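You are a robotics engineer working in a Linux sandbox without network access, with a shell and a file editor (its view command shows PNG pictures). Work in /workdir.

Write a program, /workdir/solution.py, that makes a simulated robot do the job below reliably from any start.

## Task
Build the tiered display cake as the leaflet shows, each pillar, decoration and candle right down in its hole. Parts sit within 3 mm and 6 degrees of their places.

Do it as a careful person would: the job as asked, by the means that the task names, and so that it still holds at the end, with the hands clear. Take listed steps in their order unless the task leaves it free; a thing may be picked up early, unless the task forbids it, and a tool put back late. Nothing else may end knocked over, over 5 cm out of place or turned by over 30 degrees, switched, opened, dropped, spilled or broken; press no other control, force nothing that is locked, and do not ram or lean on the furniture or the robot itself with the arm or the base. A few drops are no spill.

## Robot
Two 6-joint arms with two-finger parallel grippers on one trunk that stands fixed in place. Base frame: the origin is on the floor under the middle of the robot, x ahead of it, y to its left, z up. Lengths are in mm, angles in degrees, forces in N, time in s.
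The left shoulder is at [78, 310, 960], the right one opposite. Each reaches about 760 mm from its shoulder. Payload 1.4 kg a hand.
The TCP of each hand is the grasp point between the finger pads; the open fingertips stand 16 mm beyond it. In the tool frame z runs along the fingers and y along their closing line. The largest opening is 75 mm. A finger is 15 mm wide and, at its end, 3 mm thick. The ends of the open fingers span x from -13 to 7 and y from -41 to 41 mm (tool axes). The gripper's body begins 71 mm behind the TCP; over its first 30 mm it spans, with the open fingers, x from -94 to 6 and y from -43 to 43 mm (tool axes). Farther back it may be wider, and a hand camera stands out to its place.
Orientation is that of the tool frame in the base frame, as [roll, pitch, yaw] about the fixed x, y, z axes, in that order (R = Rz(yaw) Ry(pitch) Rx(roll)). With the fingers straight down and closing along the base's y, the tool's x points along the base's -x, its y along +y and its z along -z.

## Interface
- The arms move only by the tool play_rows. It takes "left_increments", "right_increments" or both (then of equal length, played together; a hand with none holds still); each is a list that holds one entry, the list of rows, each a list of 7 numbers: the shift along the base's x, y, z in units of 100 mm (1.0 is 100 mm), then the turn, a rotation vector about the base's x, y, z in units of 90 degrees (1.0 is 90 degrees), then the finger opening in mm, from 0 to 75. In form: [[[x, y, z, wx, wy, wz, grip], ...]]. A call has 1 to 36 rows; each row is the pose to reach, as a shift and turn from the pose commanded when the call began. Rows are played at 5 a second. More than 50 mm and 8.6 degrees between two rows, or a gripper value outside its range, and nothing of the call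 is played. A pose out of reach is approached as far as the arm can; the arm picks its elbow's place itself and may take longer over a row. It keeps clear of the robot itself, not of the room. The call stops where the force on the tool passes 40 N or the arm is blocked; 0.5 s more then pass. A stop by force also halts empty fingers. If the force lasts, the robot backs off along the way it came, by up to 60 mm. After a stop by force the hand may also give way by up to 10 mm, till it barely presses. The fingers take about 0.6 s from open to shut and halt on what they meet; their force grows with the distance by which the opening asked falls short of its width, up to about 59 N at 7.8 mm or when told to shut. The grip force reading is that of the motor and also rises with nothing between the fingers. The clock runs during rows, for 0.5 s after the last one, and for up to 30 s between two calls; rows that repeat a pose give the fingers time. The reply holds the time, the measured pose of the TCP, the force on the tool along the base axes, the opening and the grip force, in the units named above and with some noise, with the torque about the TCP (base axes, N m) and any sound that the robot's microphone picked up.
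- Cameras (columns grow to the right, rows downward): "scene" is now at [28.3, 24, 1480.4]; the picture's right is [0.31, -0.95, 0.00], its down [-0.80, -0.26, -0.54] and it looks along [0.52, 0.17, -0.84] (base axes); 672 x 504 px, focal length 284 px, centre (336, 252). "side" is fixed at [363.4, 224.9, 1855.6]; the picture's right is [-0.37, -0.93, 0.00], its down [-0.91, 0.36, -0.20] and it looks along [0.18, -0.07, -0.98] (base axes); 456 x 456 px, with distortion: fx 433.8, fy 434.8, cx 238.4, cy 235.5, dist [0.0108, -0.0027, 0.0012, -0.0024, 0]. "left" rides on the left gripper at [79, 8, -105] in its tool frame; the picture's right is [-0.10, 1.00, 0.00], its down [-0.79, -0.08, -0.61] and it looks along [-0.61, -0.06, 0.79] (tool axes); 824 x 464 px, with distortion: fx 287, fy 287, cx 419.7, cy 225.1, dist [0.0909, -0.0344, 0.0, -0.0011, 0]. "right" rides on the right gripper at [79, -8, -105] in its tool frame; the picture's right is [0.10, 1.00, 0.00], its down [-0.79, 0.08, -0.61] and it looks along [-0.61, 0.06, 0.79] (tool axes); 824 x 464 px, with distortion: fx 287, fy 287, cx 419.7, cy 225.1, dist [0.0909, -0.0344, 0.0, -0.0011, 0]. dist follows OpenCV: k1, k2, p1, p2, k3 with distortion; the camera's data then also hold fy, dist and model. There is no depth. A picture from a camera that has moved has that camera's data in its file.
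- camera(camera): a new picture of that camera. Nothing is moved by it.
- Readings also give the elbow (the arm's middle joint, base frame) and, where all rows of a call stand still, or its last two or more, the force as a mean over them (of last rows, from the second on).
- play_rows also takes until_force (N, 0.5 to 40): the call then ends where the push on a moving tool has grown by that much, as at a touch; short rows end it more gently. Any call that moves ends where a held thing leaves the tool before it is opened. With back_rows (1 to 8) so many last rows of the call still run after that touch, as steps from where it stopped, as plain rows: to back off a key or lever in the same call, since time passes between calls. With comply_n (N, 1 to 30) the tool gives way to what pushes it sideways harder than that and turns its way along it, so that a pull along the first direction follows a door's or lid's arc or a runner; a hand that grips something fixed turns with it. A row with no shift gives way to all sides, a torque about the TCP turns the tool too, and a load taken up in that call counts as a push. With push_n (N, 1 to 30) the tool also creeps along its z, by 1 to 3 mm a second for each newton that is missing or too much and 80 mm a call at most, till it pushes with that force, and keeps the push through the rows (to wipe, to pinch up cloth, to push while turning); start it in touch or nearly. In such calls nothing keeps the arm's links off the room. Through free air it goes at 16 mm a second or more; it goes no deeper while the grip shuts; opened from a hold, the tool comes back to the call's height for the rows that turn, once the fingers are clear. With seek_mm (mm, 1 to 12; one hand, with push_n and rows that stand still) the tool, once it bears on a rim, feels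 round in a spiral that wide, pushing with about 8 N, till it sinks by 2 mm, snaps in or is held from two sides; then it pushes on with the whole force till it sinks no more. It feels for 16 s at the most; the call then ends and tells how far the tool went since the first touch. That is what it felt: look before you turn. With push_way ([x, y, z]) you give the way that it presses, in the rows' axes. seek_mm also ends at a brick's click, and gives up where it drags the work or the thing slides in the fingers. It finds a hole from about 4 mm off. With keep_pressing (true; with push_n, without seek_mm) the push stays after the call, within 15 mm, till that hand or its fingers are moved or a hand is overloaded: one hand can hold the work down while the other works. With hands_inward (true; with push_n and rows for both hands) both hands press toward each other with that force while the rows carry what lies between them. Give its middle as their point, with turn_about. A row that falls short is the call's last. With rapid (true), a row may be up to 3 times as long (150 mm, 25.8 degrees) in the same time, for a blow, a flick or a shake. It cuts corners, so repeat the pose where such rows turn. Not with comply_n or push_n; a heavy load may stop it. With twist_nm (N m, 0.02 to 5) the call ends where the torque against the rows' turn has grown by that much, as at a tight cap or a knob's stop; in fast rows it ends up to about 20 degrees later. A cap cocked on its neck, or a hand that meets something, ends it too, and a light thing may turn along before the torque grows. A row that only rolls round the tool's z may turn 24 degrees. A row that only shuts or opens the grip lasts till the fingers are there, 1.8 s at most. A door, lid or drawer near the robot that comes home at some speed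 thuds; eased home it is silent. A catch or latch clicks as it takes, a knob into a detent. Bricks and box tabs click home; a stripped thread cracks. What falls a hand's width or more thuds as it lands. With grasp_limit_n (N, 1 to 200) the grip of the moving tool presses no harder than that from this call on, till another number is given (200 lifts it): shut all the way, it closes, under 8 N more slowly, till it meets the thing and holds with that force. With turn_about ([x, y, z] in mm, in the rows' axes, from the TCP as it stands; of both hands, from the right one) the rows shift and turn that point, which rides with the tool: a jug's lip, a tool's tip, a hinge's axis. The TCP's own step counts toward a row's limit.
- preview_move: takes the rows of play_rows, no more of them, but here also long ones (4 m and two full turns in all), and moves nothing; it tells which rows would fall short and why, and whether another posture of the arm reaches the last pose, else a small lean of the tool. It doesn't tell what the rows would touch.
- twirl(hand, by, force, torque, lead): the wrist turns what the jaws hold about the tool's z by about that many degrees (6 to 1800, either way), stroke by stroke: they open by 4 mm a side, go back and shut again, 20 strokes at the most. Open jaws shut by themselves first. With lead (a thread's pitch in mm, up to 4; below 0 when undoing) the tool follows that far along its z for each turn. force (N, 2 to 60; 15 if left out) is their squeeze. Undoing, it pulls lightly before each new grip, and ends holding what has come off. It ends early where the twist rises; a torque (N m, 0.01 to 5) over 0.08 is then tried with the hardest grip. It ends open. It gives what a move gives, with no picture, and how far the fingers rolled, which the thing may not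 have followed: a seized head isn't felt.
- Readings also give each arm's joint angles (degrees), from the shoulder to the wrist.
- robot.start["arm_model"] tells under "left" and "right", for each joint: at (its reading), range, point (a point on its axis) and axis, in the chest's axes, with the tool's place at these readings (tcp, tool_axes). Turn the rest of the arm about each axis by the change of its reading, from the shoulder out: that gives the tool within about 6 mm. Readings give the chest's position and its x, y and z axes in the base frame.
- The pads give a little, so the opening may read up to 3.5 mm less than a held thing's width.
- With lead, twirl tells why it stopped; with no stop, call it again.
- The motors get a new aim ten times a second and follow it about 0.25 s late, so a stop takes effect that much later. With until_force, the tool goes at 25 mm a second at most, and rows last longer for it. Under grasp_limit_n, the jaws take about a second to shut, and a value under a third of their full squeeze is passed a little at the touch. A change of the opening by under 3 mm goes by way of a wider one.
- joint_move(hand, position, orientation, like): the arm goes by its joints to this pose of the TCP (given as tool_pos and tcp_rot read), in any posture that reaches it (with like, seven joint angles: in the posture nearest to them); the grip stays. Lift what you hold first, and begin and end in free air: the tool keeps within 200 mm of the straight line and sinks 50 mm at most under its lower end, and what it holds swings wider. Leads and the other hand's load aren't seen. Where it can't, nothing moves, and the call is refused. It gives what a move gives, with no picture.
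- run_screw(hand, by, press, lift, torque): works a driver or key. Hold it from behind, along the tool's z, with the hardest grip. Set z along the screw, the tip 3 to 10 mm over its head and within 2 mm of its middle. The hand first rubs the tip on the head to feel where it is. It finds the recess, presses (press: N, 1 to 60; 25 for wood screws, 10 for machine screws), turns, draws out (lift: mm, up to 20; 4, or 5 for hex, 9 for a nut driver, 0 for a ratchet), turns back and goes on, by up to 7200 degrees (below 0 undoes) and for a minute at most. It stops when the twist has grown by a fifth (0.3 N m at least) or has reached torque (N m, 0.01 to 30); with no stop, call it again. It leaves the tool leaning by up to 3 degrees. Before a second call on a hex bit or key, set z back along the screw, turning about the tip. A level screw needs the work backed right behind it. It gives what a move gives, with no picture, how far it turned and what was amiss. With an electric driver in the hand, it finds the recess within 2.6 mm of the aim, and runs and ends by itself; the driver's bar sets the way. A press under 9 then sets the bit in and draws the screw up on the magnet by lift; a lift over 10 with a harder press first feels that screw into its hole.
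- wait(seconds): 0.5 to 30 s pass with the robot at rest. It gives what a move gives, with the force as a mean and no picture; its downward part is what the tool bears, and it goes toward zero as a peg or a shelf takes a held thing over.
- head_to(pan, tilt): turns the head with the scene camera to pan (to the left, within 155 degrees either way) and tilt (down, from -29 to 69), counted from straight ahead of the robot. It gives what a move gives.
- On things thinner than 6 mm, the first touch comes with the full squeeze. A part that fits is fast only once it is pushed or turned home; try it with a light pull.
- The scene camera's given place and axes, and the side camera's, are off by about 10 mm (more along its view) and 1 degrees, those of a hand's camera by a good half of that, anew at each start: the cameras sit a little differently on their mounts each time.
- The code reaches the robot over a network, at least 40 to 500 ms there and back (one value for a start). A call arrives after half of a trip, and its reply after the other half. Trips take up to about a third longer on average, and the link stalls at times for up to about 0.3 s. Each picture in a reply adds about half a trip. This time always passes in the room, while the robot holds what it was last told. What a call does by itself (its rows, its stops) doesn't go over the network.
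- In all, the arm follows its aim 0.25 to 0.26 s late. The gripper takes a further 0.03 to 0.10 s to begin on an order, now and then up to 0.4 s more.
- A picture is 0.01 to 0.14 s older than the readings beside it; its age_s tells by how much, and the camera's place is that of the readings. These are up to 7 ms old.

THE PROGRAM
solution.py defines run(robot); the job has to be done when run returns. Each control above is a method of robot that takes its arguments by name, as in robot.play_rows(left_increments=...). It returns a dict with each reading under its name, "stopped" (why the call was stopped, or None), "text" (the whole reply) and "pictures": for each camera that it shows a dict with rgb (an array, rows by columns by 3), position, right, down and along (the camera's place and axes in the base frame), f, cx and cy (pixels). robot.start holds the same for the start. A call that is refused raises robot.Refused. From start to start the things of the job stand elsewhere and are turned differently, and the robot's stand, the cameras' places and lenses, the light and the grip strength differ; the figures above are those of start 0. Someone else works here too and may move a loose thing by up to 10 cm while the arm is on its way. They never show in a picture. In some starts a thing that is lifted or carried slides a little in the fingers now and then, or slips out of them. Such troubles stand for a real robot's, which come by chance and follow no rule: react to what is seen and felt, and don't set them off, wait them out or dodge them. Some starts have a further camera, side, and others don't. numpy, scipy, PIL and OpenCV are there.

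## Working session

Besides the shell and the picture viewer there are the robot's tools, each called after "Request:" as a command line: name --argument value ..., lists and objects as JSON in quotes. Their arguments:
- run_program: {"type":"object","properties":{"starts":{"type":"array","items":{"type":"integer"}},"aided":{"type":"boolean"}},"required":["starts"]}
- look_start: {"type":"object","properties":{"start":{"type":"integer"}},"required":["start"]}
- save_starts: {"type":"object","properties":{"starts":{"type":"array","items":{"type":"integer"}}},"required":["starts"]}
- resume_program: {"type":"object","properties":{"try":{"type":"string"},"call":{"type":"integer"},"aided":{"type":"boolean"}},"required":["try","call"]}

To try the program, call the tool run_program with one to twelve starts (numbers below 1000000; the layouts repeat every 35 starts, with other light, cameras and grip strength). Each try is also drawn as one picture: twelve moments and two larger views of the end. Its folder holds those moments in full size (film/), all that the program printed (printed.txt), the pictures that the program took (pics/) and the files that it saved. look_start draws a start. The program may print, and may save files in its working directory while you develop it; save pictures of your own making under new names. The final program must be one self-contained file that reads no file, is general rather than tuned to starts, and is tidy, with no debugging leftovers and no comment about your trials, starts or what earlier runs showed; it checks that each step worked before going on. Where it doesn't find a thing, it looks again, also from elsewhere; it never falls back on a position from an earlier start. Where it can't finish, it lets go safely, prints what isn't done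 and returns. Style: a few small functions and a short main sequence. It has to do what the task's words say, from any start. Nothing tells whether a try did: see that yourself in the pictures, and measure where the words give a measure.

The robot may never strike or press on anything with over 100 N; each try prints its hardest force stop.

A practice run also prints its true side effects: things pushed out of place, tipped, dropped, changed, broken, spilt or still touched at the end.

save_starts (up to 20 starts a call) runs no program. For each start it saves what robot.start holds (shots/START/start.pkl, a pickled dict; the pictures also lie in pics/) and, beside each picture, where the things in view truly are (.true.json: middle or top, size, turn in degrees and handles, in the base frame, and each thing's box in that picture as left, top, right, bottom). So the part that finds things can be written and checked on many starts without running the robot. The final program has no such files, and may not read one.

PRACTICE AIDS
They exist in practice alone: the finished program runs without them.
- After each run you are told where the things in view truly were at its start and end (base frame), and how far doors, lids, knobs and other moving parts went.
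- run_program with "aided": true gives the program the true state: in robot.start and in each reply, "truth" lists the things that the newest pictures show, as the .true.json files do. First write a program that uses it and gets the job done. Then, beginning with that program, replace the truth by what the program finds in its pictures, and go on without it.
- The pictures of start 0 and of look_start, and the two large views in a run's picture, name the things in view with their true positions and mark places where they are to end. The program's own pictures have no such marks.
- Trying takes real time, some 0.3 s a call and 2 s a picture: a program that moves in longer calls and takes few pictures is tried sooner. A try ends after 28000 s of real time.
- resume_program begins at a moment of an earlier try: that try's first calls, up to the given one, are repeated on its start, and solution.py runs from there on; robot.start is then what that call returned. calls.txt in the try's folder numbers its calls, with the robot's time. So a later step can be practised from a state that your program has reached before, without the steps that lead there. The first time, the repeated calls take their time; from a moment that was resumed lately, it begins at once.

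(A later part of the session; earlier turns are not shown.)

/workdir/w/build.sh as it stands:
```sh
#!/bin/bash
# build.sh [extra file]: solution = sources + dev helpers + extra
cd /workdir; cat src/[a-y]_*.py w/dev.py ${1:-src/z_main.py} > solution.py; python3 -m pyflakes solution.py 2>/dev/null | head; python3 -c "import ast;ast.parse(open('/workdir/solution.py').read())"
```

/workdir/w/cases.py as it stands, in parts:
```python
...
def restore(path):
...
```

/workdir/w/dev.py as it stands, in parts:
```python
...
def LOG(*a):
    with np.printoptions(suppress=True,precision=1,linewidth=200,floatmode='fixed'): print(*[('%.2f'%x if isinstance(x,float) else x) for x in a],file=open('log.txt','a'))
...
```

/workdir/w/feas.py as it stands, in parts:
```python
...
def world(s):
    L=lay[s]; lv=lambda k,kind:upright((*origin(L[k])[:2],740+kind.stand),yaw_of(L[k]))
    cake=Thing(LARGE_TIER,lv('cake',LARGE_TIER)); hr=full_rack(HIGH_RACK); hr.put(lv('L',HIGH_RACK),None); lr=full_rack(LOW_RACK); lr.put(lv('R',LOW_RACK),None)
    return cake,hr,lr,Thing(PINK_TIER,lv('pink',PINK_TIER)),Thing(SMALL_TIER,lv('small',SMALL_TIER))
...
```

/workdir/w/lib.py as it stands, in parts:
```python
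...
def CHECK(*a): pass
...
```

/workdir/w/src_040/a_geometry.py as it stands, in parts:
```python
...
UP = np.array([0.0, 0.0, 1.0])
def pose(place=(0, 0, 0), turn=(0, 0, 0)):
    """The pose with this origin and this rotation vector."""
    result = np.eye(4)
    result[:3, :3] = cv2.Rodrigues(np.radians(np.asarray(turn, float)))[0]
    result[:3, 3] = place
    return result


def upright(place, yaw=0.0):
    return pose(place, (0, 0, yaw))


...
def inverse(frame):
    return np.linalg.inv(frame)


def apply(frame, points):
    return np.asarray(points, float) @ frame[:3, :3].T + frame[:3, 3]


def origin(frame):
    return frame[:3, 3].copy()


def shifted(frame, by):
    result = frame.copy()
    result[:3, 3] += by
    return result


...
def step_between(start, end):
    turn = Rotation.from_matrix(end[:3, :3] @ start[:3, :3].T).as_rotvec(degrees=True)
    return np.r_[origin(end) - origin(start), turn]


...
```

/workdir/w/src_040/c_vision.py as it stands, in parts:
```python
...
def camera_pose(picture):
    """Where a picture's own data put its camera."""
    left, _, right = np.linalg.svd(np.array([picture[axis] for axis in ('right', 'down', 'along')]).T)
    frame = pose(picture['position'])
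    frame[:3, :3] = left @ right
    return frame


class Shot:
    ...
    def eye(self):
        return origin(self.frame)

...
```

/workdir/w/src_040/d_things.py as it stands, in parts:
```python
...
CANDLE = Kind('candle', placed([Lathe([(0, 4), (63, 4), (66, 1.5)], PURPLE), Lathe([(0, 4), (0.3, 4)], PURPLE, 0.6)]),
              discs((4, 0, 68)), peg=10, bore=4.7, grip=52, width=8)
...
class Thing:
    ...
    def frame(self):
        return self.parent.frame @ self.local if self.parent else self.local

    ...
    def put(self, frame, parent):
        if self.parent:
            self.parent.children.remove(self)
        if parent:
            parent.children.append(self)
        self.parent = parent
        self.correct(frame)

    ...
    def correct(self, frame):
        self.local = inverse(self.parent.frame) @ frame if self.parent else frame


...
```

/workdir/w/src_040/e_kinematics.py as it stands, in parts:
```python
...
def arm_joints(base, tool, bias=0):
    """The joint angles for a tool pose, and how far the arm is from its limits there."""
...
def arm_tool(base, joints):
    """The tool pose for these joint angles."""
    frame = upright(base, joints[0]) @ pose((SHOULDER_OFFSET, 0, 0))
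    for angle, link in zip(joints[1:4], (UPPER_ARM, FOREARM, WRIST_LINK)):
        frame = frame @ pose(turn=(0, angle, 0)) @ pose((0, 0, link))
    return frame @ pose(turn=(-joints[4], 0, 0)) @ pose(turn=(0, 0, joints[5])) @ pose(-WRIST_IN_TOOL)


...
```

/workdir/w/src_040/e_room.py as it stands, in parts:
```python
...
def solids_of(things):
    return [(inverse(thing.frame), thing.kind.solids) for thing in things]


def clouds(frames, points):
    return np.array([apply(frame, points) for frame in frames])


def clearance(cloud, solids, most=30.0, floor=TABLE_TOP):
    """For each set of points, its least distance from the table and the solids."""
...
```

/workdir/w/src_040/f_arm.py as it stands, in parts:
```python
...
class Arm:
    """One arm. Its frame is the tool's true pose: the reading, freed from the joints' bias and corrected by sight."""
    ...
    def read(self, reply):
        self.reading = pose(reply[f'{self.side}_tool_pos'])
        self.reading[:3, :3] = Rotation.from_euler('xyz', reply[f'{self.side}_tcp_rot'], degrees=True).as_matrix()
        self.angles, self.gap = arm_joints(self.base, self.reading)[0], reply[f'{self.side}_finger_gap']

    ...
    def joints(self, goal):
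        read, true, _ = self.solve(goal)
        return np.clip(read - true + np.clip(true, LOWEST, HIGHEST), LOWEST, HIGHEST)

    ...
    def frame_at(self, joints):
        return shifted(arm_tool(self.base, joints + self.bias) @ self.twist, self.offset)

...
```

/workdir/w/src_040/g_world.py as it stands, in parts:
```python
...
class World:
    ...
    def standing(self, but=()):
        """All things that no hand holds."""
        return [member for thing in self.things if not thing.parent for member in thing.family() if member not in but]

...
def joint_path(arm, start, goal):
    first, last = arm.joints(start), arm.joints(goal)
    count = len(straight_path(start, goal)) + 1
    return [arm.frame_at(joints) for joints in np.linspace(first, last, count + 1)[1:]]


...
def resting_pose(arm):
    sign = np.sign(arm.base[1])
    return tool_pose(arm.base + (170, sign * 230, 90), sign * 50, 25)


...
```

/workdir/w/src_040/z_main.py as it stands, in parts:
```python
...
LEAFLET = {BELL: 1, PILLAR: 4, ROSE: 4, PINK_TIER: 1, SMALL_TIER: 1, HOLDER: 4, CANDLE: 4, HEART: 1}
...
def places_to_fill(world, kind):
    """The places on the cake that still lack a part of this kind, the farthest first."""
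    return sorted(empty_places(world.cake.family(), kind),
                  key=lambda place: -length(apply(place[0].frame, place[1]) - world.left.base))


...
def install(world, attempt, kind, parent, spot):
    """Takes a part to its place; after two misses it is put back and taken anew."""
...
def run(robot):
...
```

View /workdir/w/a.png

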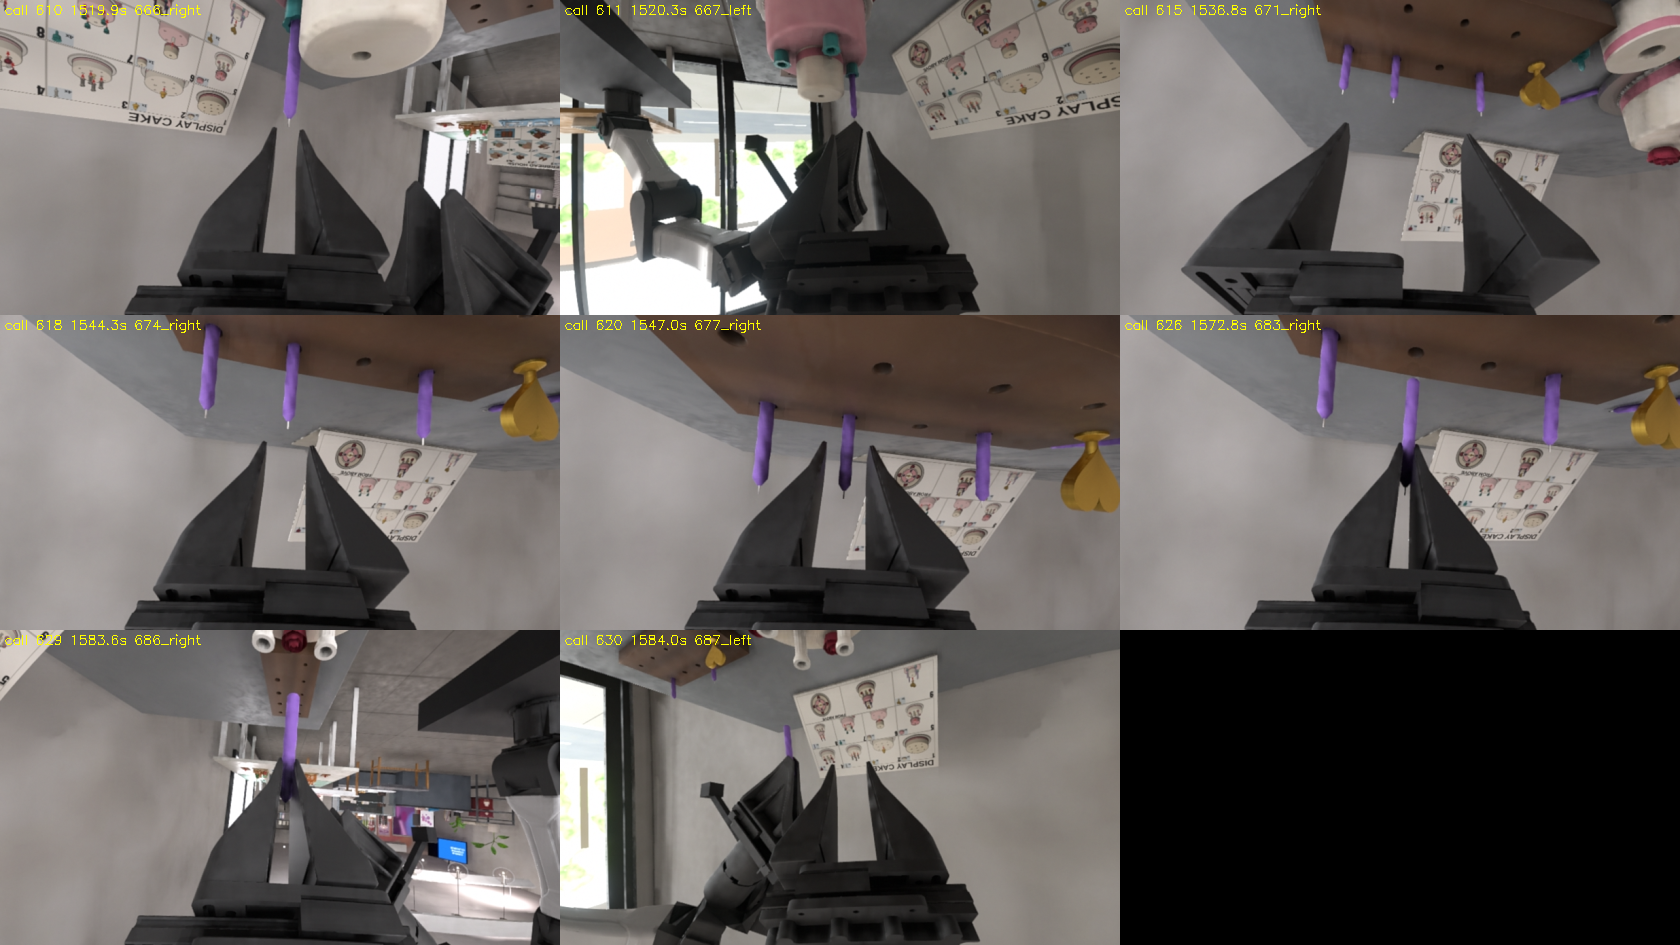

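```bash
cd /workdir; cat w/cases.py w/lib.py w/resume.sh; ls runs/038_start80 | head; ls runs | grep -E "start(31|66|32|67|21|56)$"
```

```text
"""test cases: pictures with a known world"""
from lib import *
import re
KINDS={k.name:k for k in list(globals().values()) if isinstance(k,Kind)}
def restore(path):
    class U(pickle.Unpickler):
        def persistent_load(s,i): return None if i[0]=='robot' else KINDS[i[1]] if i[0]=='kind' else globals()[i[1]]
    st=U(open(path,'rb')).load()
    if isinstance(st,tuple): return st[1]
    for d in st['arms']: d.update(bias=np.zeros(6),angles=arm_joints(d['base'],d['reading'])[0])
    W=World.__new__(World); W.robot=None; W.arms=[]
    for d in st['arms']:
        a=Arm.__new__(Arm); vars(a).update(d,robot=None,children=[]); W.arms.append(a)
    W.left,W.right=W.arms=tuple(W.arms); every=[Thing(KINDS[n]) for n,_,_ in st['things']]
    for t,(n,l,p) in zip(every,st['things']):
        t.local=l; t.parent=None if p is None else getattr(W,p) if isinstance(p,str) else every[p]
        if t.parent: t.parent.children.append(t)
    W.things=[every[i] for i in st['roots']]; vars(W).update(st['rest']); return W
def cases(prefix):
    for d in sorted(glob.glob(f'/workdir/runs/{prefix}*')):
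        L=open(d+'/log.txt').read().splitlines()
        for i,l in enumerate(L):
            if l.startswith('SEATED') and L[i+1].startswith('CHECK') and L[i-2].strip().startswith('#'):
                call=int(re.search(r'call (\d+)',L[i+1]).group(1)); adj=L[i-3]
                for k,m in enumerate(re.finditer(r'([lr])/large tier ([\d.]+)',adj)):
                    if float(m.group(2))>0.55:
                        W=restore(d+'/state%04d.pkl'%call); n=int(L[i-2+k].strip()[1:])
                        yield os.path.basename(d),n,W,(W.left if m.group(1)=='l' else W.right),seen(os.path.basename(d),n),k==0
def state(run,name,k=0):
    L=[l for l in open(rundir(run)+'/log.txt') if l.startswith('CHECK '+name)]
    return restore(rundir(run)+'/state%04d.pkl'%int(re.search(r'call (\d+)',L[k]).group(1)))
import glob,json,pickle,sys,os,time
_src=''.join(open(f).read() for f in sorted(glob.glob('/workdir/src/[a-y]_*.py')))
exec(compile(_src,'src','exec'),globals())
from scipy.optimize import least_squares
np.set_printoptions(suppress=True,linewidth=200,precision=2)
def load(path):
    c=json.load(open(path[:-4]+'.json')); c['rgb']=cv2.imread(path)[...,::-1].copy()
    for k in ('position','right','down','along'): c[k]=np.array(c[k],float)
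    return c
def draw(shot,pts,box=None,sc=3,cols=((0,255,0),(255,0,255),(0,255,255),(255,255,0)),rot=True,label=None):
    """pts: list of pixel arrays; box in upright coordinates"""
    im=np.clip(shot.rgb,0,255).astype(np.uint8)[...,::-1]
    if rot: im=im[::-1,::-1]; pts=[shot.size-1-p for p in pts]
    if box is None:
        a=np.vstack(pts); box=[*np.maximum(a.min(0)-15,0).astype(int),*np.minimum(a.max(0)+15,shot.size).astype(int)]
    im=cv2.resize(np.ascontiguousarray(im[box[1]:box[3],box[0]:box[2]]),None,fx=sc,fy=sc,interpolation=cv2.INTER_CUBIC)
    for k,p in enumerate(pts):
        for u in (p-box[:2]+.5)*sc-.5: cv2.circle(im,tuple(int(v) for v in np.round(u*8)),8 if sc>=2 else 5,cols[k%len(cols)],-1,cv2.LINE_AA,3)
    if label: cv2.putText(im,str(label),(3,14),0,0.5,(0,255,255),1)
    return im
def sheet(ims,out='/workdir/w/a.png',width=1800):
    rows=[[]]; w=0
    for i in ims:
        i=i[:,:width]
        if w+i.shape[1]>width: rows.append([]); w=0
        rows[-1].append(i); w+=i.shape[1]
    R=[]
    for r in rows:
        h=max(i.shape[0] for i in r); x=np.hstack([np.pad(i,((0,h-i.shape[0]),(0,0),(0,0))) for i in r]); R.append(x)
    W=max(x.shape[1] for x in R)
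    cv2.imwrite(out,np.vstack([np.pad(x,((0,0),(0,W-x.shape[1]),(0,0))) for x in R]))
def tool_of(rep,side):
    T=pose(rep[side+'_tool_pos']); T[:3,:3]=Rotation.from_euler('xyz',rep[side+'_tcp_rot'],degrees=True).as_matrix(); return T
EYES=pickle.load(open('/workdir/w/eyes.pkl','rb'))
def hshot(e,start,side=None):
    side=side or e.get('side','left'); T=tool_of(e['rep'],side); s=Shot(e['pic'],T@EYES[start,side]); s.tool=T; s.gap=e['rep'][side+'_finger_gap']; s.hand=moved(hand_solids(s.gap),T); return s
def fshot(path,start,gap=75):
    """from a saved picture file"""
    p=load(path); side='left' if 'left' in os.path.basename(path) else 'right'
    st=pickle.load(open(f'/workdir/shots/{start}/start.pkl','rb')); C=inverse(tool_of(st,side))@camera_pose(st['pictures'][side])
    T=camera_pose(p)@inverse(C); s=Shot(p,T@EYES[start,side]); s.tool=T; s.gap=gap; s.hand=moved(hand_solids(gap),T); return s
def truth(start):
    return json.load(open(f'/workdir/shots/{start}/pics/000_scene.true.json'))
from scipy.spatial import cKDTree
def side_view(shot,F,z0,z1,rr,sc=7,gain=1.0):
    e=apply(inverse(F),shot.eye); u=unit(np.array([-e[1],e[0],0]))
    zs=np.arange(z1,z0,-1/sc); rs=np.arange(-rr,rr,1/sc)
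    pts=zs[:,None,None]*UP+rs[None,:,None]*u
    pix=shot.project(apply(F,pts.reshape(-1,3))).reshape(len(zs),len(rs),2).astype(np.float32)
    im=np.clip(cv2.remap(shot.rgb,pix,None,cv2.INTER_CUBIC)*gain,0,255).astype(np.uint8)[...,::-1].copy(); o=im.copy()
    for z in range(int(np.ceil(z0/5))*5,int(z1),5):
        y=int(round((z1-z)*sc)); cv2.line(o,(0,y),(im.shape[1],y),(255,255,0),1)
    for r in range(-int(rr/5)*5,int(rr)+1,5):
        x=int(round((r+rr)*sc)); cv2.line(o,(x,0),(x,im.shape[0]),(255,255,0) if r else (0,255,255),1)
    im=cv2.addWeighted(im,.75,o,.25,0)
    for z in range(int(np.ceil(z0/10))*10,int(z1),10): cv2.putText(im,str(z),(0,int((z1-z)*sc)),0,.4,(0,255,255),1)
    cv2.putText(im,'el %d'%np.degrees(np.arctan2(e[2]-(z0+z1)/2,np.hypot(*e[:2]))),(25,12),0,.4,(0,255,255),1)
    return im
def refine(build,x0,sig,shots,frames,doubt=spread(3,1,1),reaches=(4,3,2,2,2),names=None):
    """joint fit of shape parameters and poses"""
    x=np.array(x0,float); n=len(x); G=list(frames); frames=list(frames); sig=np.broadcast_to(sig,n).astype(float); m=len(shots)
    for reach in reaches:
        N=n+6*m; H=np.zeros((N,N)); g=np.zeros(N); H[:n,:n]=np.diag(1/sig**2); g[:n]=(x0-x)/sig**2; res=[]
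        M=build(x); MP=[build(x+0.08*np.eye(n)[k]) for k in range(n)]
        for i,(sh,F) in enumerate(zip(shots,frames)):
            scr=getattr(sh,'hand',())
            pts,pix,nor,col=visible_outline(sh,moved(M,F),scr); off,st=find_edges(sh,pix,nor,col,reach)
            J=np.zeros((len(pts),N)); J[:,n+6*i:n+6*i+6]=np.einsum('nik,ni->nk',pixel_jacobian(sh,pts,pix,F),nor)
            for k in range(n):
                _,p2,n2,_=visible_outline(sh,moved(MP[k],F),scr); d,j=cKDTree(np.c_[p2,n2*3]).query(np.c_[pix,nor*3])
                J[:,k]=np.where(d<3,np.clip(((p2[j]-pix)*unit(nor+n2[j])).sum(1)/0.08,-6,6),0)
            w=np.clip((st-3)/12,0,1)/(1+(off/(reach/3))**2)**2; res.append(off[st>6])
            H+=J.T@(J*w[:,None]); g+=J.T@(w*off); s=slice(n+6*i,n+6*i+6); D=np.linalg.inv(doubt); H[s,s]+=D; g[s]+=D@step_between(F,G[i])
        d=np.linalg.solve(H,g); x=x+d[:n]; frames=[nudged(F,d[n+6*i:n+6*i+6]) for i,F in enumerate(frames)]
    sd=np.sqrt(np.diag(np.linalg.inv(H)))[:n]
    print('median res %.2f'%np.median(abs(np.concatenate(res))),' '.join(f'{names[k] if names else k}={x[k]:.1f}({sd[k]:.1f})' for k in range(n)))
    return x,frames
def kept(run):
    out={}
    for e in pickle.load(open(glob.glob(f'/workdir/runs/{run}*')[0]+'/shots.pkl','rb')):
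        s=Shot(e['pic'],e['tool']@e['camera']); s.tool=e['tool']; s.gap=e['gap']; s.hand=moved(hand_solids(s.gap),s.tool); s.side=e['side']; out[e['name']]=s
    return out
def LOG(*a): print(*a)
def SEEN(*a): pass
def CHECK(*a): pass
def rundir(r): return f'/workdir/runs/{r}' if os.path.isdir(f'/workdir/runs/{r}') else sorted(glob.glob(f'/workdir/runs/{r}*'))[-1]
def seen(r,n):
    e=pickle.load(open(rundir(r)+'/seen%04d.pkl'%n,'rb')); rgb=cv2.imdecode(e['rgb'],1)[...,::-1]
    s=Shot(dict(rgb=rgb,f=e['focal'][0],fy=e['focal'][1],cx=e['centre'][0],cy=e['centre'][1],dist=e['dist']),e['frame']); s.pix=e['pix']; s.name=e['name']; s.frames=e['frames']; return s
#!/bin/bash
# resume.sh RUN CALL [extra]: build with that state
cd /workdir; w/build.sh $3; python3 - "$1" "$2" <<'PY'
import sys,glob,base64
f=sorted(glob.glob('/workdir/runs/%s*'%sys.argv[1]))[0]+'/state%04d.pkl'%int(sys.argv[2])
s=open('/workdir/solution.py').read().replace('RESUME=None','RESUME=%r'%base64.b64encode(open(f,'rb').read())); open('/workdir/solution.py','w').write(s)
PY
calls.txt
film.png
log.txt
printed.txt
seen0001.pkl
seen0002.pkl
seen0003.pkl
seen0004.pkl
seen0005.pkl
seen0006.pkl
027_start56
028_start56
033_start66
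033_start67
```

```bash
cd /workdir/w; cat > replay.py <<'EOF'
"""replay.py RUN LAYOUT [last picture]: runs the dev build on a try's recorded pictures; logs in /tmp/rep/RUN"""
import sys,os,glob,json,pickle,cv2,numpy as np
run_dir='/workdir/runs/'+sys.argv[1]; srcdir=os.environ.get('SRC','/workdir/src')
out='/tmp/rep/'+sys.argv[1]; os.makedirs(out,exist_ok=True); os.chdir(out); os.system('rm -f '+out+'/*')
exec(compile(''.join(open(f).read() for f in sorted(glob.glob(srcdir+'/[a-y]_*.py'))+['/workdir/w/dev.py',srcdir+'/z_main.py']),'src','exec'),globals())
start=pickle.load(open('/workdir/shots/%s/start.pkl'%sys.argv[1].split('start')[1],'rb'))
pics=sorted([p for p in glob.glob(run_dir+'/pics/*.png') if not os.path.basename(p).startswith('000')],key=lambda p:int(os.path.basename(p).split('_')[0]))
def load(path):
    c=json.load(open(path[:-4]+'.json')); c['rgb']=cv2.imread(path)[...,::-1].copy()
    for k in ('position','right','down','along'): c[k]=np.array(c[k],float)
    return c
class Fake:
    class Refused(Exception): pass
    def __init__(r): r.start=start; r.i=0; r.width=0
    def wait(r,seconds): return dict(stopped=None,text='')
    def head_to(r,pan,tilt): return dict(stopped=None,text='')
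    def camera(r,camera):
        p=pics[r.i]; r.i+=1; LOG('PIC',os.path.basename(p)); assert camera in p,(camera,p)
        return dict(stopped=None,text='',pictures={camera:load(p)})
R=Fake()
def setread(a,T): a.reading=a.command=T; a.angles=arm_joints(a.base,T)[0]; a.reply={a.side+'_finger_force':0,a.side+'_contact_force':[0,0,0]}
def picture(a):
    p=a.robot.camera(camera=a.side)['pictures'][a.side]; T=camera_pose(p)@inverse(a.mount); LOG('   off plan',step_between(a.reading,T)); setread(a,T); return p
def follow(a,path,force=None): setread(a,arm_tool(a.base,a.joints(path[-1]))); _C[0]+=1; return True
def grip(a,opening,**k): a.opening=float(np.clip(opening,0,75)); a.gap=a.opening or R.width
Arm.picture=picture; Arm.follow=follow; Arm.grip=grip; Arm.settle=lambda a,g,**k: follow(a,[g]); Arm.dip=lambda a,d: follow(a,[shifted(a.frame,-d*UP)])
_hold=take_hold
def take_hold(world,arm,part,hold): R.width=part.kind.width-.7; return _hold(world,arm,part,hold)
for f in sys.argv[2:]: exec(open('/workdir/w/'+f).read())
run(R)
EOF
echo ok
```

```text
ok
```

Request:
save_starts --starts '[91,101,102]'

```text
shots/91: start.pkl, pics/000_scene.true.json, pics/000_right.true.json, pics/000_left.true.json, pics/000_side.true.json
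shots/101: start.pkl, pics/000_scene.true.json, pics/000_right.true.json, pics/000_left.true.json, pics/000_side.true.json
shots/102: start.pkl, pics/000_scene.true.json, pics/000_right.true.json, pics/000_left.true.json, pics/000_side.true.json
```

```bash
cd /workdir/w; (timeout 550 python3 replay.py 040_start102 > /tmp/r102.txt 2>&1 &); time timeout 550 python3 replay.py 040_start101 2>&1 | tail -4; grep -c PIC /tmp/rep/040_start101/log.txt; grep -E "BIAS|calib" /tmp/rep/040_start101/log.txt; tail -40 /tmp/rep/040_start101/log.txt | cut -c1-170; tail -3 /tmp/r102.txt
```

```text
  File "/workdir/w/replay.py", line 18, in camera
    p=pics[r.i]; r.i+=1; LOG('PIC',os.path.basename(p)); assert camera in p,(camera,p)
                                                                ^^^^^^^^^^^
AssertionError: ('left', '/workdir/runs/040_start101/pics/287_right.png')
103
calib left 0.99 [ 3.7 -4.2 -2.8  0.1 -0.1 -0.2]
calib right 0.96 [-9.5 -0.1 11.0  0.1  0.3 -0.1]
BIAS right [ 1.8 -1.7 -0.8] [-0.0  0.0  0.0] [599.7 156.8 822.0] -7.15
BIAS right [ 1.7 -0.1 -4.6] [ 0.0 -0.0 -0.0 -0.0  0.1  0.0] [606.4 156.1 822.0] -7.23
BIAS right [ 1.7 -0.2 -4.5] [-0.0 -0.1  0.0 -0.0  0.1  0.1  0.1  0.0 -0.0] [595.6 166.1 822.0] -3.08
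BIAS end right [593.0 170.0 822.0] -3.10 [ 5.9  7.2 -2.2] [-0.1  0.0  0.0]
BIAS left [-1.1  1.6  0.7] [ 0.0 -0.0 -0.0] [594.6 166.9 822.0] -2.96
BIAS left [-1.2  1.3  1.2] [ 0.0 -0.0 -0.0  0.0 -0.0 -0.0] [599.8 166.1 822.0] -2.73
BIAS left [-1.2  1.3  1.2] [-0.0  0.0  0.0 -0.0 -0.0  0.0  0.0 -0.0 -0.0] [596.2 162.9 822.0] -3.56
BIAS end left [597.1 162.0 822.0] -3.60 [-2.8 -6.6  1.5] [-0.1  0.1  0.0]
 tip [ 1.1 -1.2 28.6] tilt [0.2 0.3 0.0] True
PIC 275_left.png
   off plan [-1.3  0.8  4.0  0.6  1.1  0.0]
PIC 276_right.png
   off plan [-0.2 -0.1 -0.3 -0.0  0.0  0.0]
    moved left [ 0.4  0.2  0.1 -0.1 -0.0 -0.1]
    moved right [ 0.0 -0.0  0.0  0.0 -0.0  0.0]
    moved rose [-0.3  0.0  0.3 -0.1 -0.2  0.0]
  adjust l/large tier 0.88(484) l/rose 0.89(71) r/large tier 0.83(829) r/rose 0.93(86)
      #73
      #74
 tip [-0.9  0.2 17.9] tilt [ 0.7  1.1 -0.1] True
PIC 279_left.png
   off plan [0.4 0.1 0.5 0.1 0.0 0.1]
PIC 280_right.png
   off plan [-0.2  0.0 -0.4 -0.0  0.0  0.0]
    moved left [-0.3  0.0 -0.3 -0.0  0.1 -0.2]
    moved right [-0.1  0.1 -0.0 -0.0  0.0 -0.0]
    moved rose [ 0.2 -0.0 -0.1 -0.1 -0.4  0.0]
  adjust l/large tier 0.87(508) l/rose 0.90(49) r/large tier 0.85(813) r/rose 0.98(51)
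      #75
      #76
 tip [0.3 0.1 0.2] tilt [-0.1 -0.3 -0.0] True
PIC 283_left.png
   off plan [ 2.0 -0.7  2.0 -0.1 -0.4 -0.0]
PIC 284_right.png
   off plan [-0.1 -0.1 -0.2 -0.0  0.0  0.0]
    moved left [ 0.3  0.0 -0.1  0.1  0.1  0.2]
    moved right [ 0.1  0.0 -0.0 -0.0 -0.0  0.1]
    moved rose [-0.1  0.3 -0.3 -0.3 -0.1  0.0]
  adjust l/large tier 0.89(414) l/rose 0.95(65) r/large tier 0.82(814) r/rose 0.95(66)
      #77
      #78
SEATED rose 0.95 131 [-0.1  0.3 -0.3 -0.3 -0.1  0.0]
CHECK rose call 207 sim 0 real 61 cpu 61
PLAN rose left [ 10.0  37.5 -90.0  11.2  15.2] [423.0 496.2 782.0]
  overlook 127 22.58 27.93
  travel right [ 230.0 -530.0 1050.0] rise 0 0 spare 12.0 [30.0 30.0] 28
  travel left [444.1 445.5 895.7] rise 0 0 spare 1.9 [18.7 30.0] 16
PIC 287_right.png
    p=pics[r.i]; r.i+=1; LOG('PIC',os.path.basename(p)); assert camera in p,(camera,p)
                                                                ^^^^^^^^^^^
AssertionError: ('left', '/workdir/runs/040_start102/pics/023_right.png')
real	1m3.853s
user	1m2.437s
sys	0m1.432s
```

```bash
cd /workdir/w; cat > r101.py <<'EOF'
_build=build
def build(world):
    cake=world.cake; cake.correct(upright((451,159,822),-3))
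    for kind in LEAFLET:
        if kind is CANDLE: break
        for parent,spot in places_to_fill(world,kind):
            part=[t for t in world.standing() if t.kind is kind and t.root is not cake][0]; part.put(parent.frame@pose(spot),parent)
    R.i=[i for i,p in enumerate(pics) if '/633_' in p][0]
    for a in world.arms: a.follow([resting_pose(a)])
    world.left.gap=world.left.opening=24.
    for parent,spot in places_to_fill(world,CANDLE)[:2]:
        install(world,0,CANDLE,parent,spot); CHECK(world,'candle')
    sys.exit()
EOF
timeout 550 python3 replay.py 040_start101 r101.py 2>&1 | tail -4; sed -n '/CHECK prepared/,$p' /tmp/rep/040_start101/log.txt | grep -v -E "moved|#|try" | cut -c1-170 | head -100; ls /tmp/rep/040_start101 | grep state
```

```text
  File "/workdir/w/replay.py", line 18, in camera
    p=pics[r.i]; r.i+=1; LOG('PIC',os.path.basename(p)); assert camera in p,(camera,p)
                                                                ^^^^^^^^^^^
AssertionError: ('left', '/workdir/runs/040_start101/pics/633_right.png')
CHECK prepared call 25 sim 0 real 17 cpu 29
PLAN candle left [ 40.0 -45.0   0.0  18.1  14.9] [ 532.6 -103.5  746.0]
  overlook 19 19.13 32.42
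  travel left [535.1 -35.0 888.3] rise 90 0 spare 6.4 [30.0 30.0] 32
PIC 633_right.png
state0025.pkl
```

```bash
cd /workdir/w; cat >> r101.py <<'EOF'
_bg=best_grasp; _n=[0]
def best_grasp(world,parts,seat,variety):
    y=-174 if len(parts)==4 else -224
    arms=world.arms; world.arms=[world.right]
    g=_bg(world,[min(parts,key=lambda p:abs(p.frame[1,3]-y))],seat,variety); world.arms=arms; return g
EOF
timeout 550 python3 replay.py 040_start101 r101.py 2>&1 | tail -4; sed -n '/CHECK prepared/,$p' /tmp/rep/040_start101/log.txt | grep -v -E "moved|#|try" | cut -c1-170 | head -100; ls /tmp/rep/040_start101 | grep state
```

```text
  File "/workdir/w/replay.py", line 18, in camera
    p=pics[r.i]; r.i+=1; LOG('PIC',os.path.basename(p)); assert camera in p,(camera,p)
                                                                ^^^^^^^^^^^
AssertionError: ('right', '/workdir/runs/040_start101/pics/648_left.png')
CHECK prepared call 25 sim 0 real 19 cpu 31
PLAN candle right [55.0 15.0 37.5 21.1 11.2] [ 534.4 -153.4  746.0]
  overlook 66 52.43 79.01
  travel right [ 466.5 -166.0  891.2] rise 0 0 spare 12.0 [30.0 30.0] 22
PIC 633_right.png
   off plan [-12.3  -8.9   1.9   0.2   0.8  -2.7]
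   repeat 0.86 0.51
   repeat 0.86 0.47
  sight right low rack [-12.1 -17.5  -3.3  -0.7   0.5  -1.3] share 0.86 572
PLAN candle right [55.0 15.0 37.5 21.1 11.2] [ 523.4 -170.1  746.0]
  overlook 66 53.61 80.72
  travel right [ 455.2 -180.9  891.2] rise 0 0 spare 12.0 [30.0 30.0] 4
PIC 636_right.png
   off plan [ 59.3   8.7 -43.5   4.8 -16.7   0.0]
   repeat 0.88 0.63
   repeat 0.88 0.49
  sight right low rack [ 0.1  0.9 -0.2 -0.1  0.1 -0.0] share 0.88 457
  travel right [ 517.6 -170.7  849.2] rise 0 0 spare 3.0 [20.2 23.2] 4
PIC 638_right.png
   off plan [ -2.8  -0.2 -47.0  -0.3   0.4  -0.2]
  sight right low rack [-1.4  1.8 -1.0  0.4 -0.4  0.2] share 0.83 597
  adjust r/low rack 0.81(524) r/candle 0.90(73)
PIC 644_right.png
   off plan [ 1.8  0.7 32.9  0.2  0.5  0.0]
  sight right low rack [ 1.0  0.2  1.2 -0.0  0.1 -0.1] share 0.81 484
  adjust r/low rack 0.84(410) r/candle 0.51(74)
 grasp miss [ 0.0  0.0 -0.0 -0.0  0.0 -0.0]
 gripped candle 7.30 [0.0 0.0 0.0 0.0 0.0 0.0] 0
 lifted 7.30 [ 0.0  0.0 -0.0 -0.0  0.0  0.0] [0 0 0]
PIC 647_right.png
   off plan [-28.8 328.8 196.9  -0.3   2.3  19.1]
  in hand 1 [ 2.1  1.8  1.8  1.8 -2.2  0.0] 0.89
SEATING 0 34.32 9.68 9.68
 side view 15.00 176 0.44
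  travel right [ 488.5  152.8 1035.6] rise 0 0 spare 2.0 [13.9 11.0] 4
  travel left [ 434.6  264.8 1061.5] rise 0 0 spare 12.0 [30.0 30.0] 29
PIC 648_left.png
state0025.pkl
```

```bash
cd /workdir/w; cat >> r101.py <<'EOF'
_sp=stands_as_planned
def stands_as_planned(w,g): _sp(w,g); return True
EOF
timeout 550 python3 replay.py 040_start101 r101.py 2>&1 | tail -4; sed -n '/CHECK prepared/,$p' /tmp/rep/040_start101/log.txt | grep -v -E "moved|#|try" | cut -c1-170 | head -100; ls /tmp/rep/040_start101 | grep state
```

```text
  File "src", line 1787, in place
  File "src", line 1698, in watch
  File "src", line 1656, in align
Lost: the large tier is not where it was
CHECK prepared call 25 sim 0 real 15 cpu 27
PLAN candle right [55.0 15.0 37.5 21.1 11.2] [ 534.4 -153.4  746.0]
  overlook 66 52.43 79.01
  travel right [ 466.5 -166.0  891.2] rise 0 0 spare 12.0 [30.0 30.0] 22
PIC 633_right.png
   off plan [-12.3  -8.9   1.9   0.2   0.8  -2.7]
   repeat 0.86 0.51
   repeat 0.86 0.47
  sight right low rack [-12.1 -17.5  -3.3  -0.7   0.5  -1.3] share 0.86 572
  travel right [ 517.3 -171.8  849.2] rise 0 0 spare 5.2 [30.0 23.2] 8
PIC 636_right.png
   off plan [-1.6  0.1 -3.4  0.0  0.6 -0.0]
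  sight right low rack [ 0.1  0.9 -0.3 -0.1  0.1 -0.0] share 0.88 457
  adjust r/low rack 0.84(383) r/candle 0.99(74)
PIC 638_right.png
   off plan [-3.3 -0.4 -3.3 -0.3 -0.0 -0.3]
  sight right low rack [-1.4  1.8 -1.0  0.4 -0.4  0.2] share 0.83 597
  adjust r/low rack 0.81(524) r/candle 0.92(73)
 grasp miss [0.0 0.0 0.0 0.0 0.0 0.0]
 gripped candle 7.30 [0.0 0.0 0.0 0.0 0.0 0.0] 0
 lifted 7.30 [ 0.0  0.0  0.0 -0.0  0.0 -0.0] [0 0 0]
PIC 644_right.png
   off plan [ 1.2  0.7  2.0 -0.0 -0.1  0.0]
  in hand 1 [ 3.2  1.1  1.7  1.2 -3.6 -0.0] 0.90
SEATING 0 34.40 9.77 9.77
 side view 15.00 176 0.44
  travel right [ 487.9  152.2 1035.8] rise 0 0 spare 3.0 [18.4 11.0] 19
  travel left [ 434.6  264.8 1061.5] rise 0 0 spare 12.0 [30.0 30.0] 29
PIC 647_right.png
   off plan [ 3.5  6.3 -1.3 -0.6  0.1  0.5]
PIC 648_left.png
   off plan [10.4 -3.7 -0.3  0.4  1.1 -1.5]
  in hand 1 [ 0.4  0.5 -0.3  0.5 -0.5  0.0] 0.90
  sight right large tier [ 2.9  8.6  4.3  0.9 -0.2  0.3] share 0.94 119
  sight left large tier [ 1.6 -8.0 -2.7  0.2  0.1  0.4] share 0.81 468
  adjust r/large tier 0.96(93) r/candle holder 0.96(27) r/candle 0.97(101) l/large tier 0.82(408) l/candle holder 0.90(61) l/candle 1.00(92)
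 tip [-1.1 -1.9 29.9] tilt [-1.2  0.5  0.1] True
PIC 652_right.png
   off plan [-0.3 -0.4 -0.1  0.2 -0.4 -0.0]
PIC 653_left.png
   off plan [ 0.1 -0.6  0.4 -0.0 -0.1 -0.1]
  adjust r/large tier 0.93(121) r/candle holder 1.00(29) r/candle 0.97(70) l/large tier 0.80(405) l/candle holder 0.98(57) l/candle 0.88(91)
 tip [-0.2  0.3 14.8] tilt [-0.2  0.5 -0.2] True
PIC 655_right.png
   off plan [ 0.4  1.1  0.3 -0.9  0.9  0.0]
PIC 656_left.png
   off plan [ 0.1 -0.0  0.0 -0.0 -0.0 -0.0]
  adjust r/large tier 0.82(223) r/candle holder 1.00(28) r/candle 0.94(33) l/large tier 0.78(405) l/candle holder 0.86(56) l/candle 0.97(38)
 tip [0.1 0.3 0.9] tilt [-1.0  1.2 -0.2] True
PIC 659_right.png
   off plan [-0.2  0.2  8.6  0.6 -0.5 -0.1]
PIC 660_left.png
   off plan [ 0.1 -0.2  0.1 -0.0 -0.0 -0.0]
  adjust r/large tier 0.88(163) r/candle holder 1.00(28) r/candle 0.93(44) l/large tier 0.79(404) l/candle holder 0.82(56) l/candle 1.00(51)
 tip [0.1 0.9 8.8] tilt [ 0.6 -0.3 -0.3] True
PIC 662_right.png
   off plan [ 0.7 -0.4 -0.8  0.2 -0.2  0.0]
PIC 663_left.png
   off plan [ 0.1 -0.0  0.0 -0.0 -0.0 -0.0]
  adjust r/large tier 0.73(264) r/candle holder 0.89(27) r/candle 0.93(29) l/large tier 0.79(404) l/candle holder 0.61(56) l/candle 1.00(36)
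 tip [ 1.0 -0.4 -1.3] tilt [ 0.4 -0.5  0.2] True
PIC 666_right.png
   off plan [-0.3  0.8 -3.6 -0.2  0.2  0.0]
PIC 667_left.png
   off plan [ 0.1 -0.1  0.1 -0.0 -0.0 -0.0]
  adjust r/large tier 0.93(100) r/candle 1.00(73) l/large tier 0.79(458) l/candle 0.99(85)
SEATED candle 0.99 158 [ 0.5 -0.4 -1.3  0.3 -0.1  0.0]
CHECK candle call 57 sim 0 real 20 cpu 32
PLAN candle right [55.0  7.5 90.0 24.8 13.1] [ 522.8 -217.3  746.0]
  overlook 66 54.99 82.08
  travel left [ 230.0  530.0 1050.0] rise 0 0 spare 12.0 [30.0 30.0] 30
  travel right [ 454.0 -221.5  891.2] rise 0 0 spare 3.0 [ 4.6 30.0] 20
PIC 671_right.png
   off plan [-1.5  1.2 -3.8 -0.1  0.4 -1.6]
   repeat 0.82 0.33
   repeat 0.82 0.34
  sight right low rack [ 0.4 -5.7 -3.6 -0.9  0.2 -0.5] share 0.82 551
  travel right [ 517.0 -222.2  849.2] rise 0 0 spare 5.2 [30.0 23.2] 8
PIC 674_right.png
   off plan [-2.2  0.2 -7.1 -0.9  6.1 -0.2]
  sight right low rack [ 0.2 -0.6 -1.1  0.1 -0.1  0.1] share 0.76 463
  adjust r/low rack 0.73(388) r/candle 0.95(74)
PIC 677_right.png
   off plan [-2.8  1.0 -7.7 -0.8  5.9  0.1]
  sight right low rack [-0.3  0.9 -0.3  0.2 -0.1  0.2] share 0.78 561
  adjust r/low rack 0.75(485) r/candle 0.83(76)
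 grasp miss [-0.0 -0.0 -0.0 -0.0  0.0 -0.0]
 gripped candle 7.30 [0.0 0.0 0.0 0.0 0.0 0.0] 0
 lifted 7.30 [-0.0  0.0  0.0  0.0  0.0  0.0] [0 0 0]
PIC 683_right.png
   off plan [ 2.3  1.1  1.6 -0.6  4.8  0.0]
  in hand 1 [ 4.0  0.7  2.1  0.7 -4.2 -0.0] 0.89
SEATING 0 87.21 12.08 12.08
 side view 15.00 167 0.44
  travel right [ 450.9  115.1 1035.4] rise 0 0 spare 3.0 [18.8 11.0] 21
  travel left [ 329.0  137.4 1061.5] rise 0 0 spare 12.0 [30.0 30.0] 20
PIC 686_right.png
   off plan [ 0.4  1.6  0.4 -3.1  0.4  0.1]
PIC 687_left.png
   off plan [ 51.9  97.9   3.3  -1.0  -0.5 -12.4]
state0025.pkl
state0057.pkl
```

```bash
cd /workdir/w; cat > t1.py <<'EOF'
from cases import *
W=restore('/tmp/rep/040_start101/state0057.pkl'); a=W.right
goal=camera_pose(load('/workdir/runs/040_start101/pics/671_right.png'))@inverse(a.mount); goal=a.frame_at(arm_joints(a.base,goal)[0])
def show(a,path):
    for f in path:
        c=a.clouds([f]); res=[(clearance(c,solids_of([t]),60,0)[0],t) for t in W.standing()]; res.sort(key=lambda r:r[0])
        d=clearance(c[0][:,None],solids_of([res[0][1]]),60,0); p=apply(inverse(f),c[0][d.argmin()])
        print(origin(f).round(),a.joints(f).round(1),[(round(r,1),t.kind.name) for r,t in res[:2]],p.round())
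print(a.gap,a.offset,step_between(np.eye(4),a.twist))
show(a,[a.frame]+joint_path(a,a.frame,goal))
print('left'); l=W.left; show(l,[l.frame]+joint_path(l,l.frame,resting_pose(l))[:8])
EOF
python3 t1.py
```

```text
15.0 [ 5.78  6.   -2.03] [ 0.    0.    0.    0.01 -0.14  0.  ]
[ 491.  158. 1033.] [ 49.2  47.4  25.5  52.3 -11.3  12.7] [(np.float64(4.6), 'candle'), (np.float64(33.1), 'small tier')] [ 6.  7. 16.]
[ 502.  138. 1027.] [ 47.1  45.2  30.1  50.8 -10.7  12.4] [(np.float64(8.9), 'candle'), (np.float64(34.6), 'small tier')] [ 6. 11. 10.]
[ 511.  117. 1021.] [ 45.   43.1  34.6  49.3 -10.2  12. ] [(np.float64(30.7), 'candle'), (np.float64(43.5), 'small tier')] [-3. 12.  6.]
[ 519.   96. 1015.] [42.9 40.9 39.2 47.8 -9.7 11.7] [(np.float64(52.6), 'candle'), (np.float64(57.1), 'small tier')] [-11.  13.   2.]
[ 526.   74. 1008.] [40.8 38.8 43.7 46.3 -9.1 11.3] [(np.float64(60.0), 'large tier'), (np.float64(60.0), 'bell')] [ 6.  7. 16.]
[ 531.   52. 1001.] [38.7 36.6 48.3 44.8 -8.6 11. ] [(np.float64(60.0), 'large tier'), (np.float64(60.0), 'bell')] [ 6.  7. 16.]
[534.  29. 993.] [36.6 34.5 52.9 43.4 -8.  10.7] [(np.float64(60.0), 'large tier'), (np.float64(60.0), 'bell')] [ 6.  8. 16.]
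[536.   7. 986.] [34.4 32.3 57.4 41.9 -7.5 10.3] [(np.float64(60.0), 'large tier'), (np.float64(60.0), 'bell')] [ 6.  7. 16.]
[536. -16. 978.] [32.3 30.2 62.  40.4 -6.9 10. ] [(np.float64(60.0), 'large tier'), (np.float64(60.0), 'bell')] [ 6.  8. 16.]
[534. -38. 970.] [30.2 28.1 66.6 38.9 -6.4  9.7] [(np.float64(60.0), 'large tier'), (np.float64(60.0), 'bell')] [ 6.  7. 16.]
[531. -61. 961.] [28.1 25.9 71.1 37.4 -5.9  9.3] [(np.float64(60.0), 'large tier'), (np.float64(60.0), 'bell')] [ 6.  7. 16.]
[527. -83. 953.] [26.  23.8 75.7 35.9 -5.3  9. ] [(np.float64(60.0), 'large tier'), (np.float64(60.0), 'bell')] [ 6.  8. 16.]
[ 520. -105.  944.] [23.9 21.6 80.3 34.4 -4.8  8.7] [(np.float64(60.0), 'large tier'), (np.float64(60.0), 'bell')] [ 6.  8. 16.]
[ 512. -126.  935.] [21.8 19.5 84.8 33.  -4.2  8.3] [(np.float64(60.0), 'large tier'), (np.float64(60.0), 'bell')] [ 6.  8. 16.]
[ 503. -147.  926.] [19.7 17.3 89.4 31.5 -3.7  8. ] [(np.float64(60.0), 'large tier'), (np.float64(60.0), 'bell')] [ 6.  8. 16.]
[ 493. -166.  916.] [17.6 15.2 93.9 30.  -3.1  7.7] [(np.float64(60.0), 'large tier'), (np.float64(60.0), 'bell')] [ 6.  8. 16.]
[ 480. -185.  907.] [15.5 13.  98.5 28.5 -2.6  7.3] [(np.float64(60.0), 'large tier'), (np.float64(60.0), 'bell')] [ 6.  8. 16.]
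[ 467. -203.  897.] [ 13.4  10.9 103.1  27.   -2.    7. ] [(np.float64(60.0), 'large tier'), (np.float64(60.0), 'bell')] [ 6.  8. 16.]
[ 452. -220.  887.] [ 11.3   8.7 107.6  25.5  -1.5   6.6] [(np.float64(60.0), 'large tier'), (np.float64(60.0), 'bell')] [ 6.  8. 16.]
left
[ 445.  269. 1064.] [  9.1  14.4  62.4  87.3 -48.4  65. ] [(np.float64(60.0), 'large tier'), (np.float64(60.0), 'bell')] [ 6. 12. 16.]
[ 441.  283. 1063.] [ 10.6  13.6  63.2  87.1 -46.7  62.7] [(np.float64(60.0), 'large tier'), (np.float64(60.0), 'bell')] [ 6. 12. 16.]
[ 437.  296. 1062.] [ 12.2  12.8  64.   86.8 -45.   60.4] [(np.float64(60.0), 'large tier'), (np.float64(60.0), 'bell')] [ 6. 12. 16.]
[ 433.  309. 1061.] [ 13.8  12.   64.8  86.6 -43.4  58.2] [(np.float64(60.0), 'large tier'), (np.float64(60.0), 'bell')] [ 6. 12. 16.]
[ 428.  322. 1060.] [ 15.3  11.2  65.5  86.4 -41.7  55.9] [(np.float64(60.0), 'large tier'), (np.float64(60.0), 'bell')] [ 6. 12. 16.]
[ 423.  334. 1059.] [ 16.9  10.4  66.3  86.2 -40.1  53.6] [(np.float64(60.0), 'large tier'), (np.float64(60.0), 'bell')] [ 6. 12. 16.]
[ 418.  347. 1058.] [ 18.4   9.6  67.1  85.9 -38.4  51.3] [(np.float64(60.0), 'large tier'), (np.float64(60.0), 'bell')] [ 6. 12. 16.]
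[ 412.  359. 1057.] [ 20.    8.7  67.8  85.7 -36.8  49. ] [(np.float64(60.0), 'large tier'), (np.float64(60.0), 'bell')] [ 6. 12. 16.]
[ 406.  370. 1056.] [ 21.6   7.9  68.6  85.5 -35.1  46.7] [(np.float64(60.0), 'large tier'), (np.float64(60.0), 'bell')] [ 6. 12. 16.]
```

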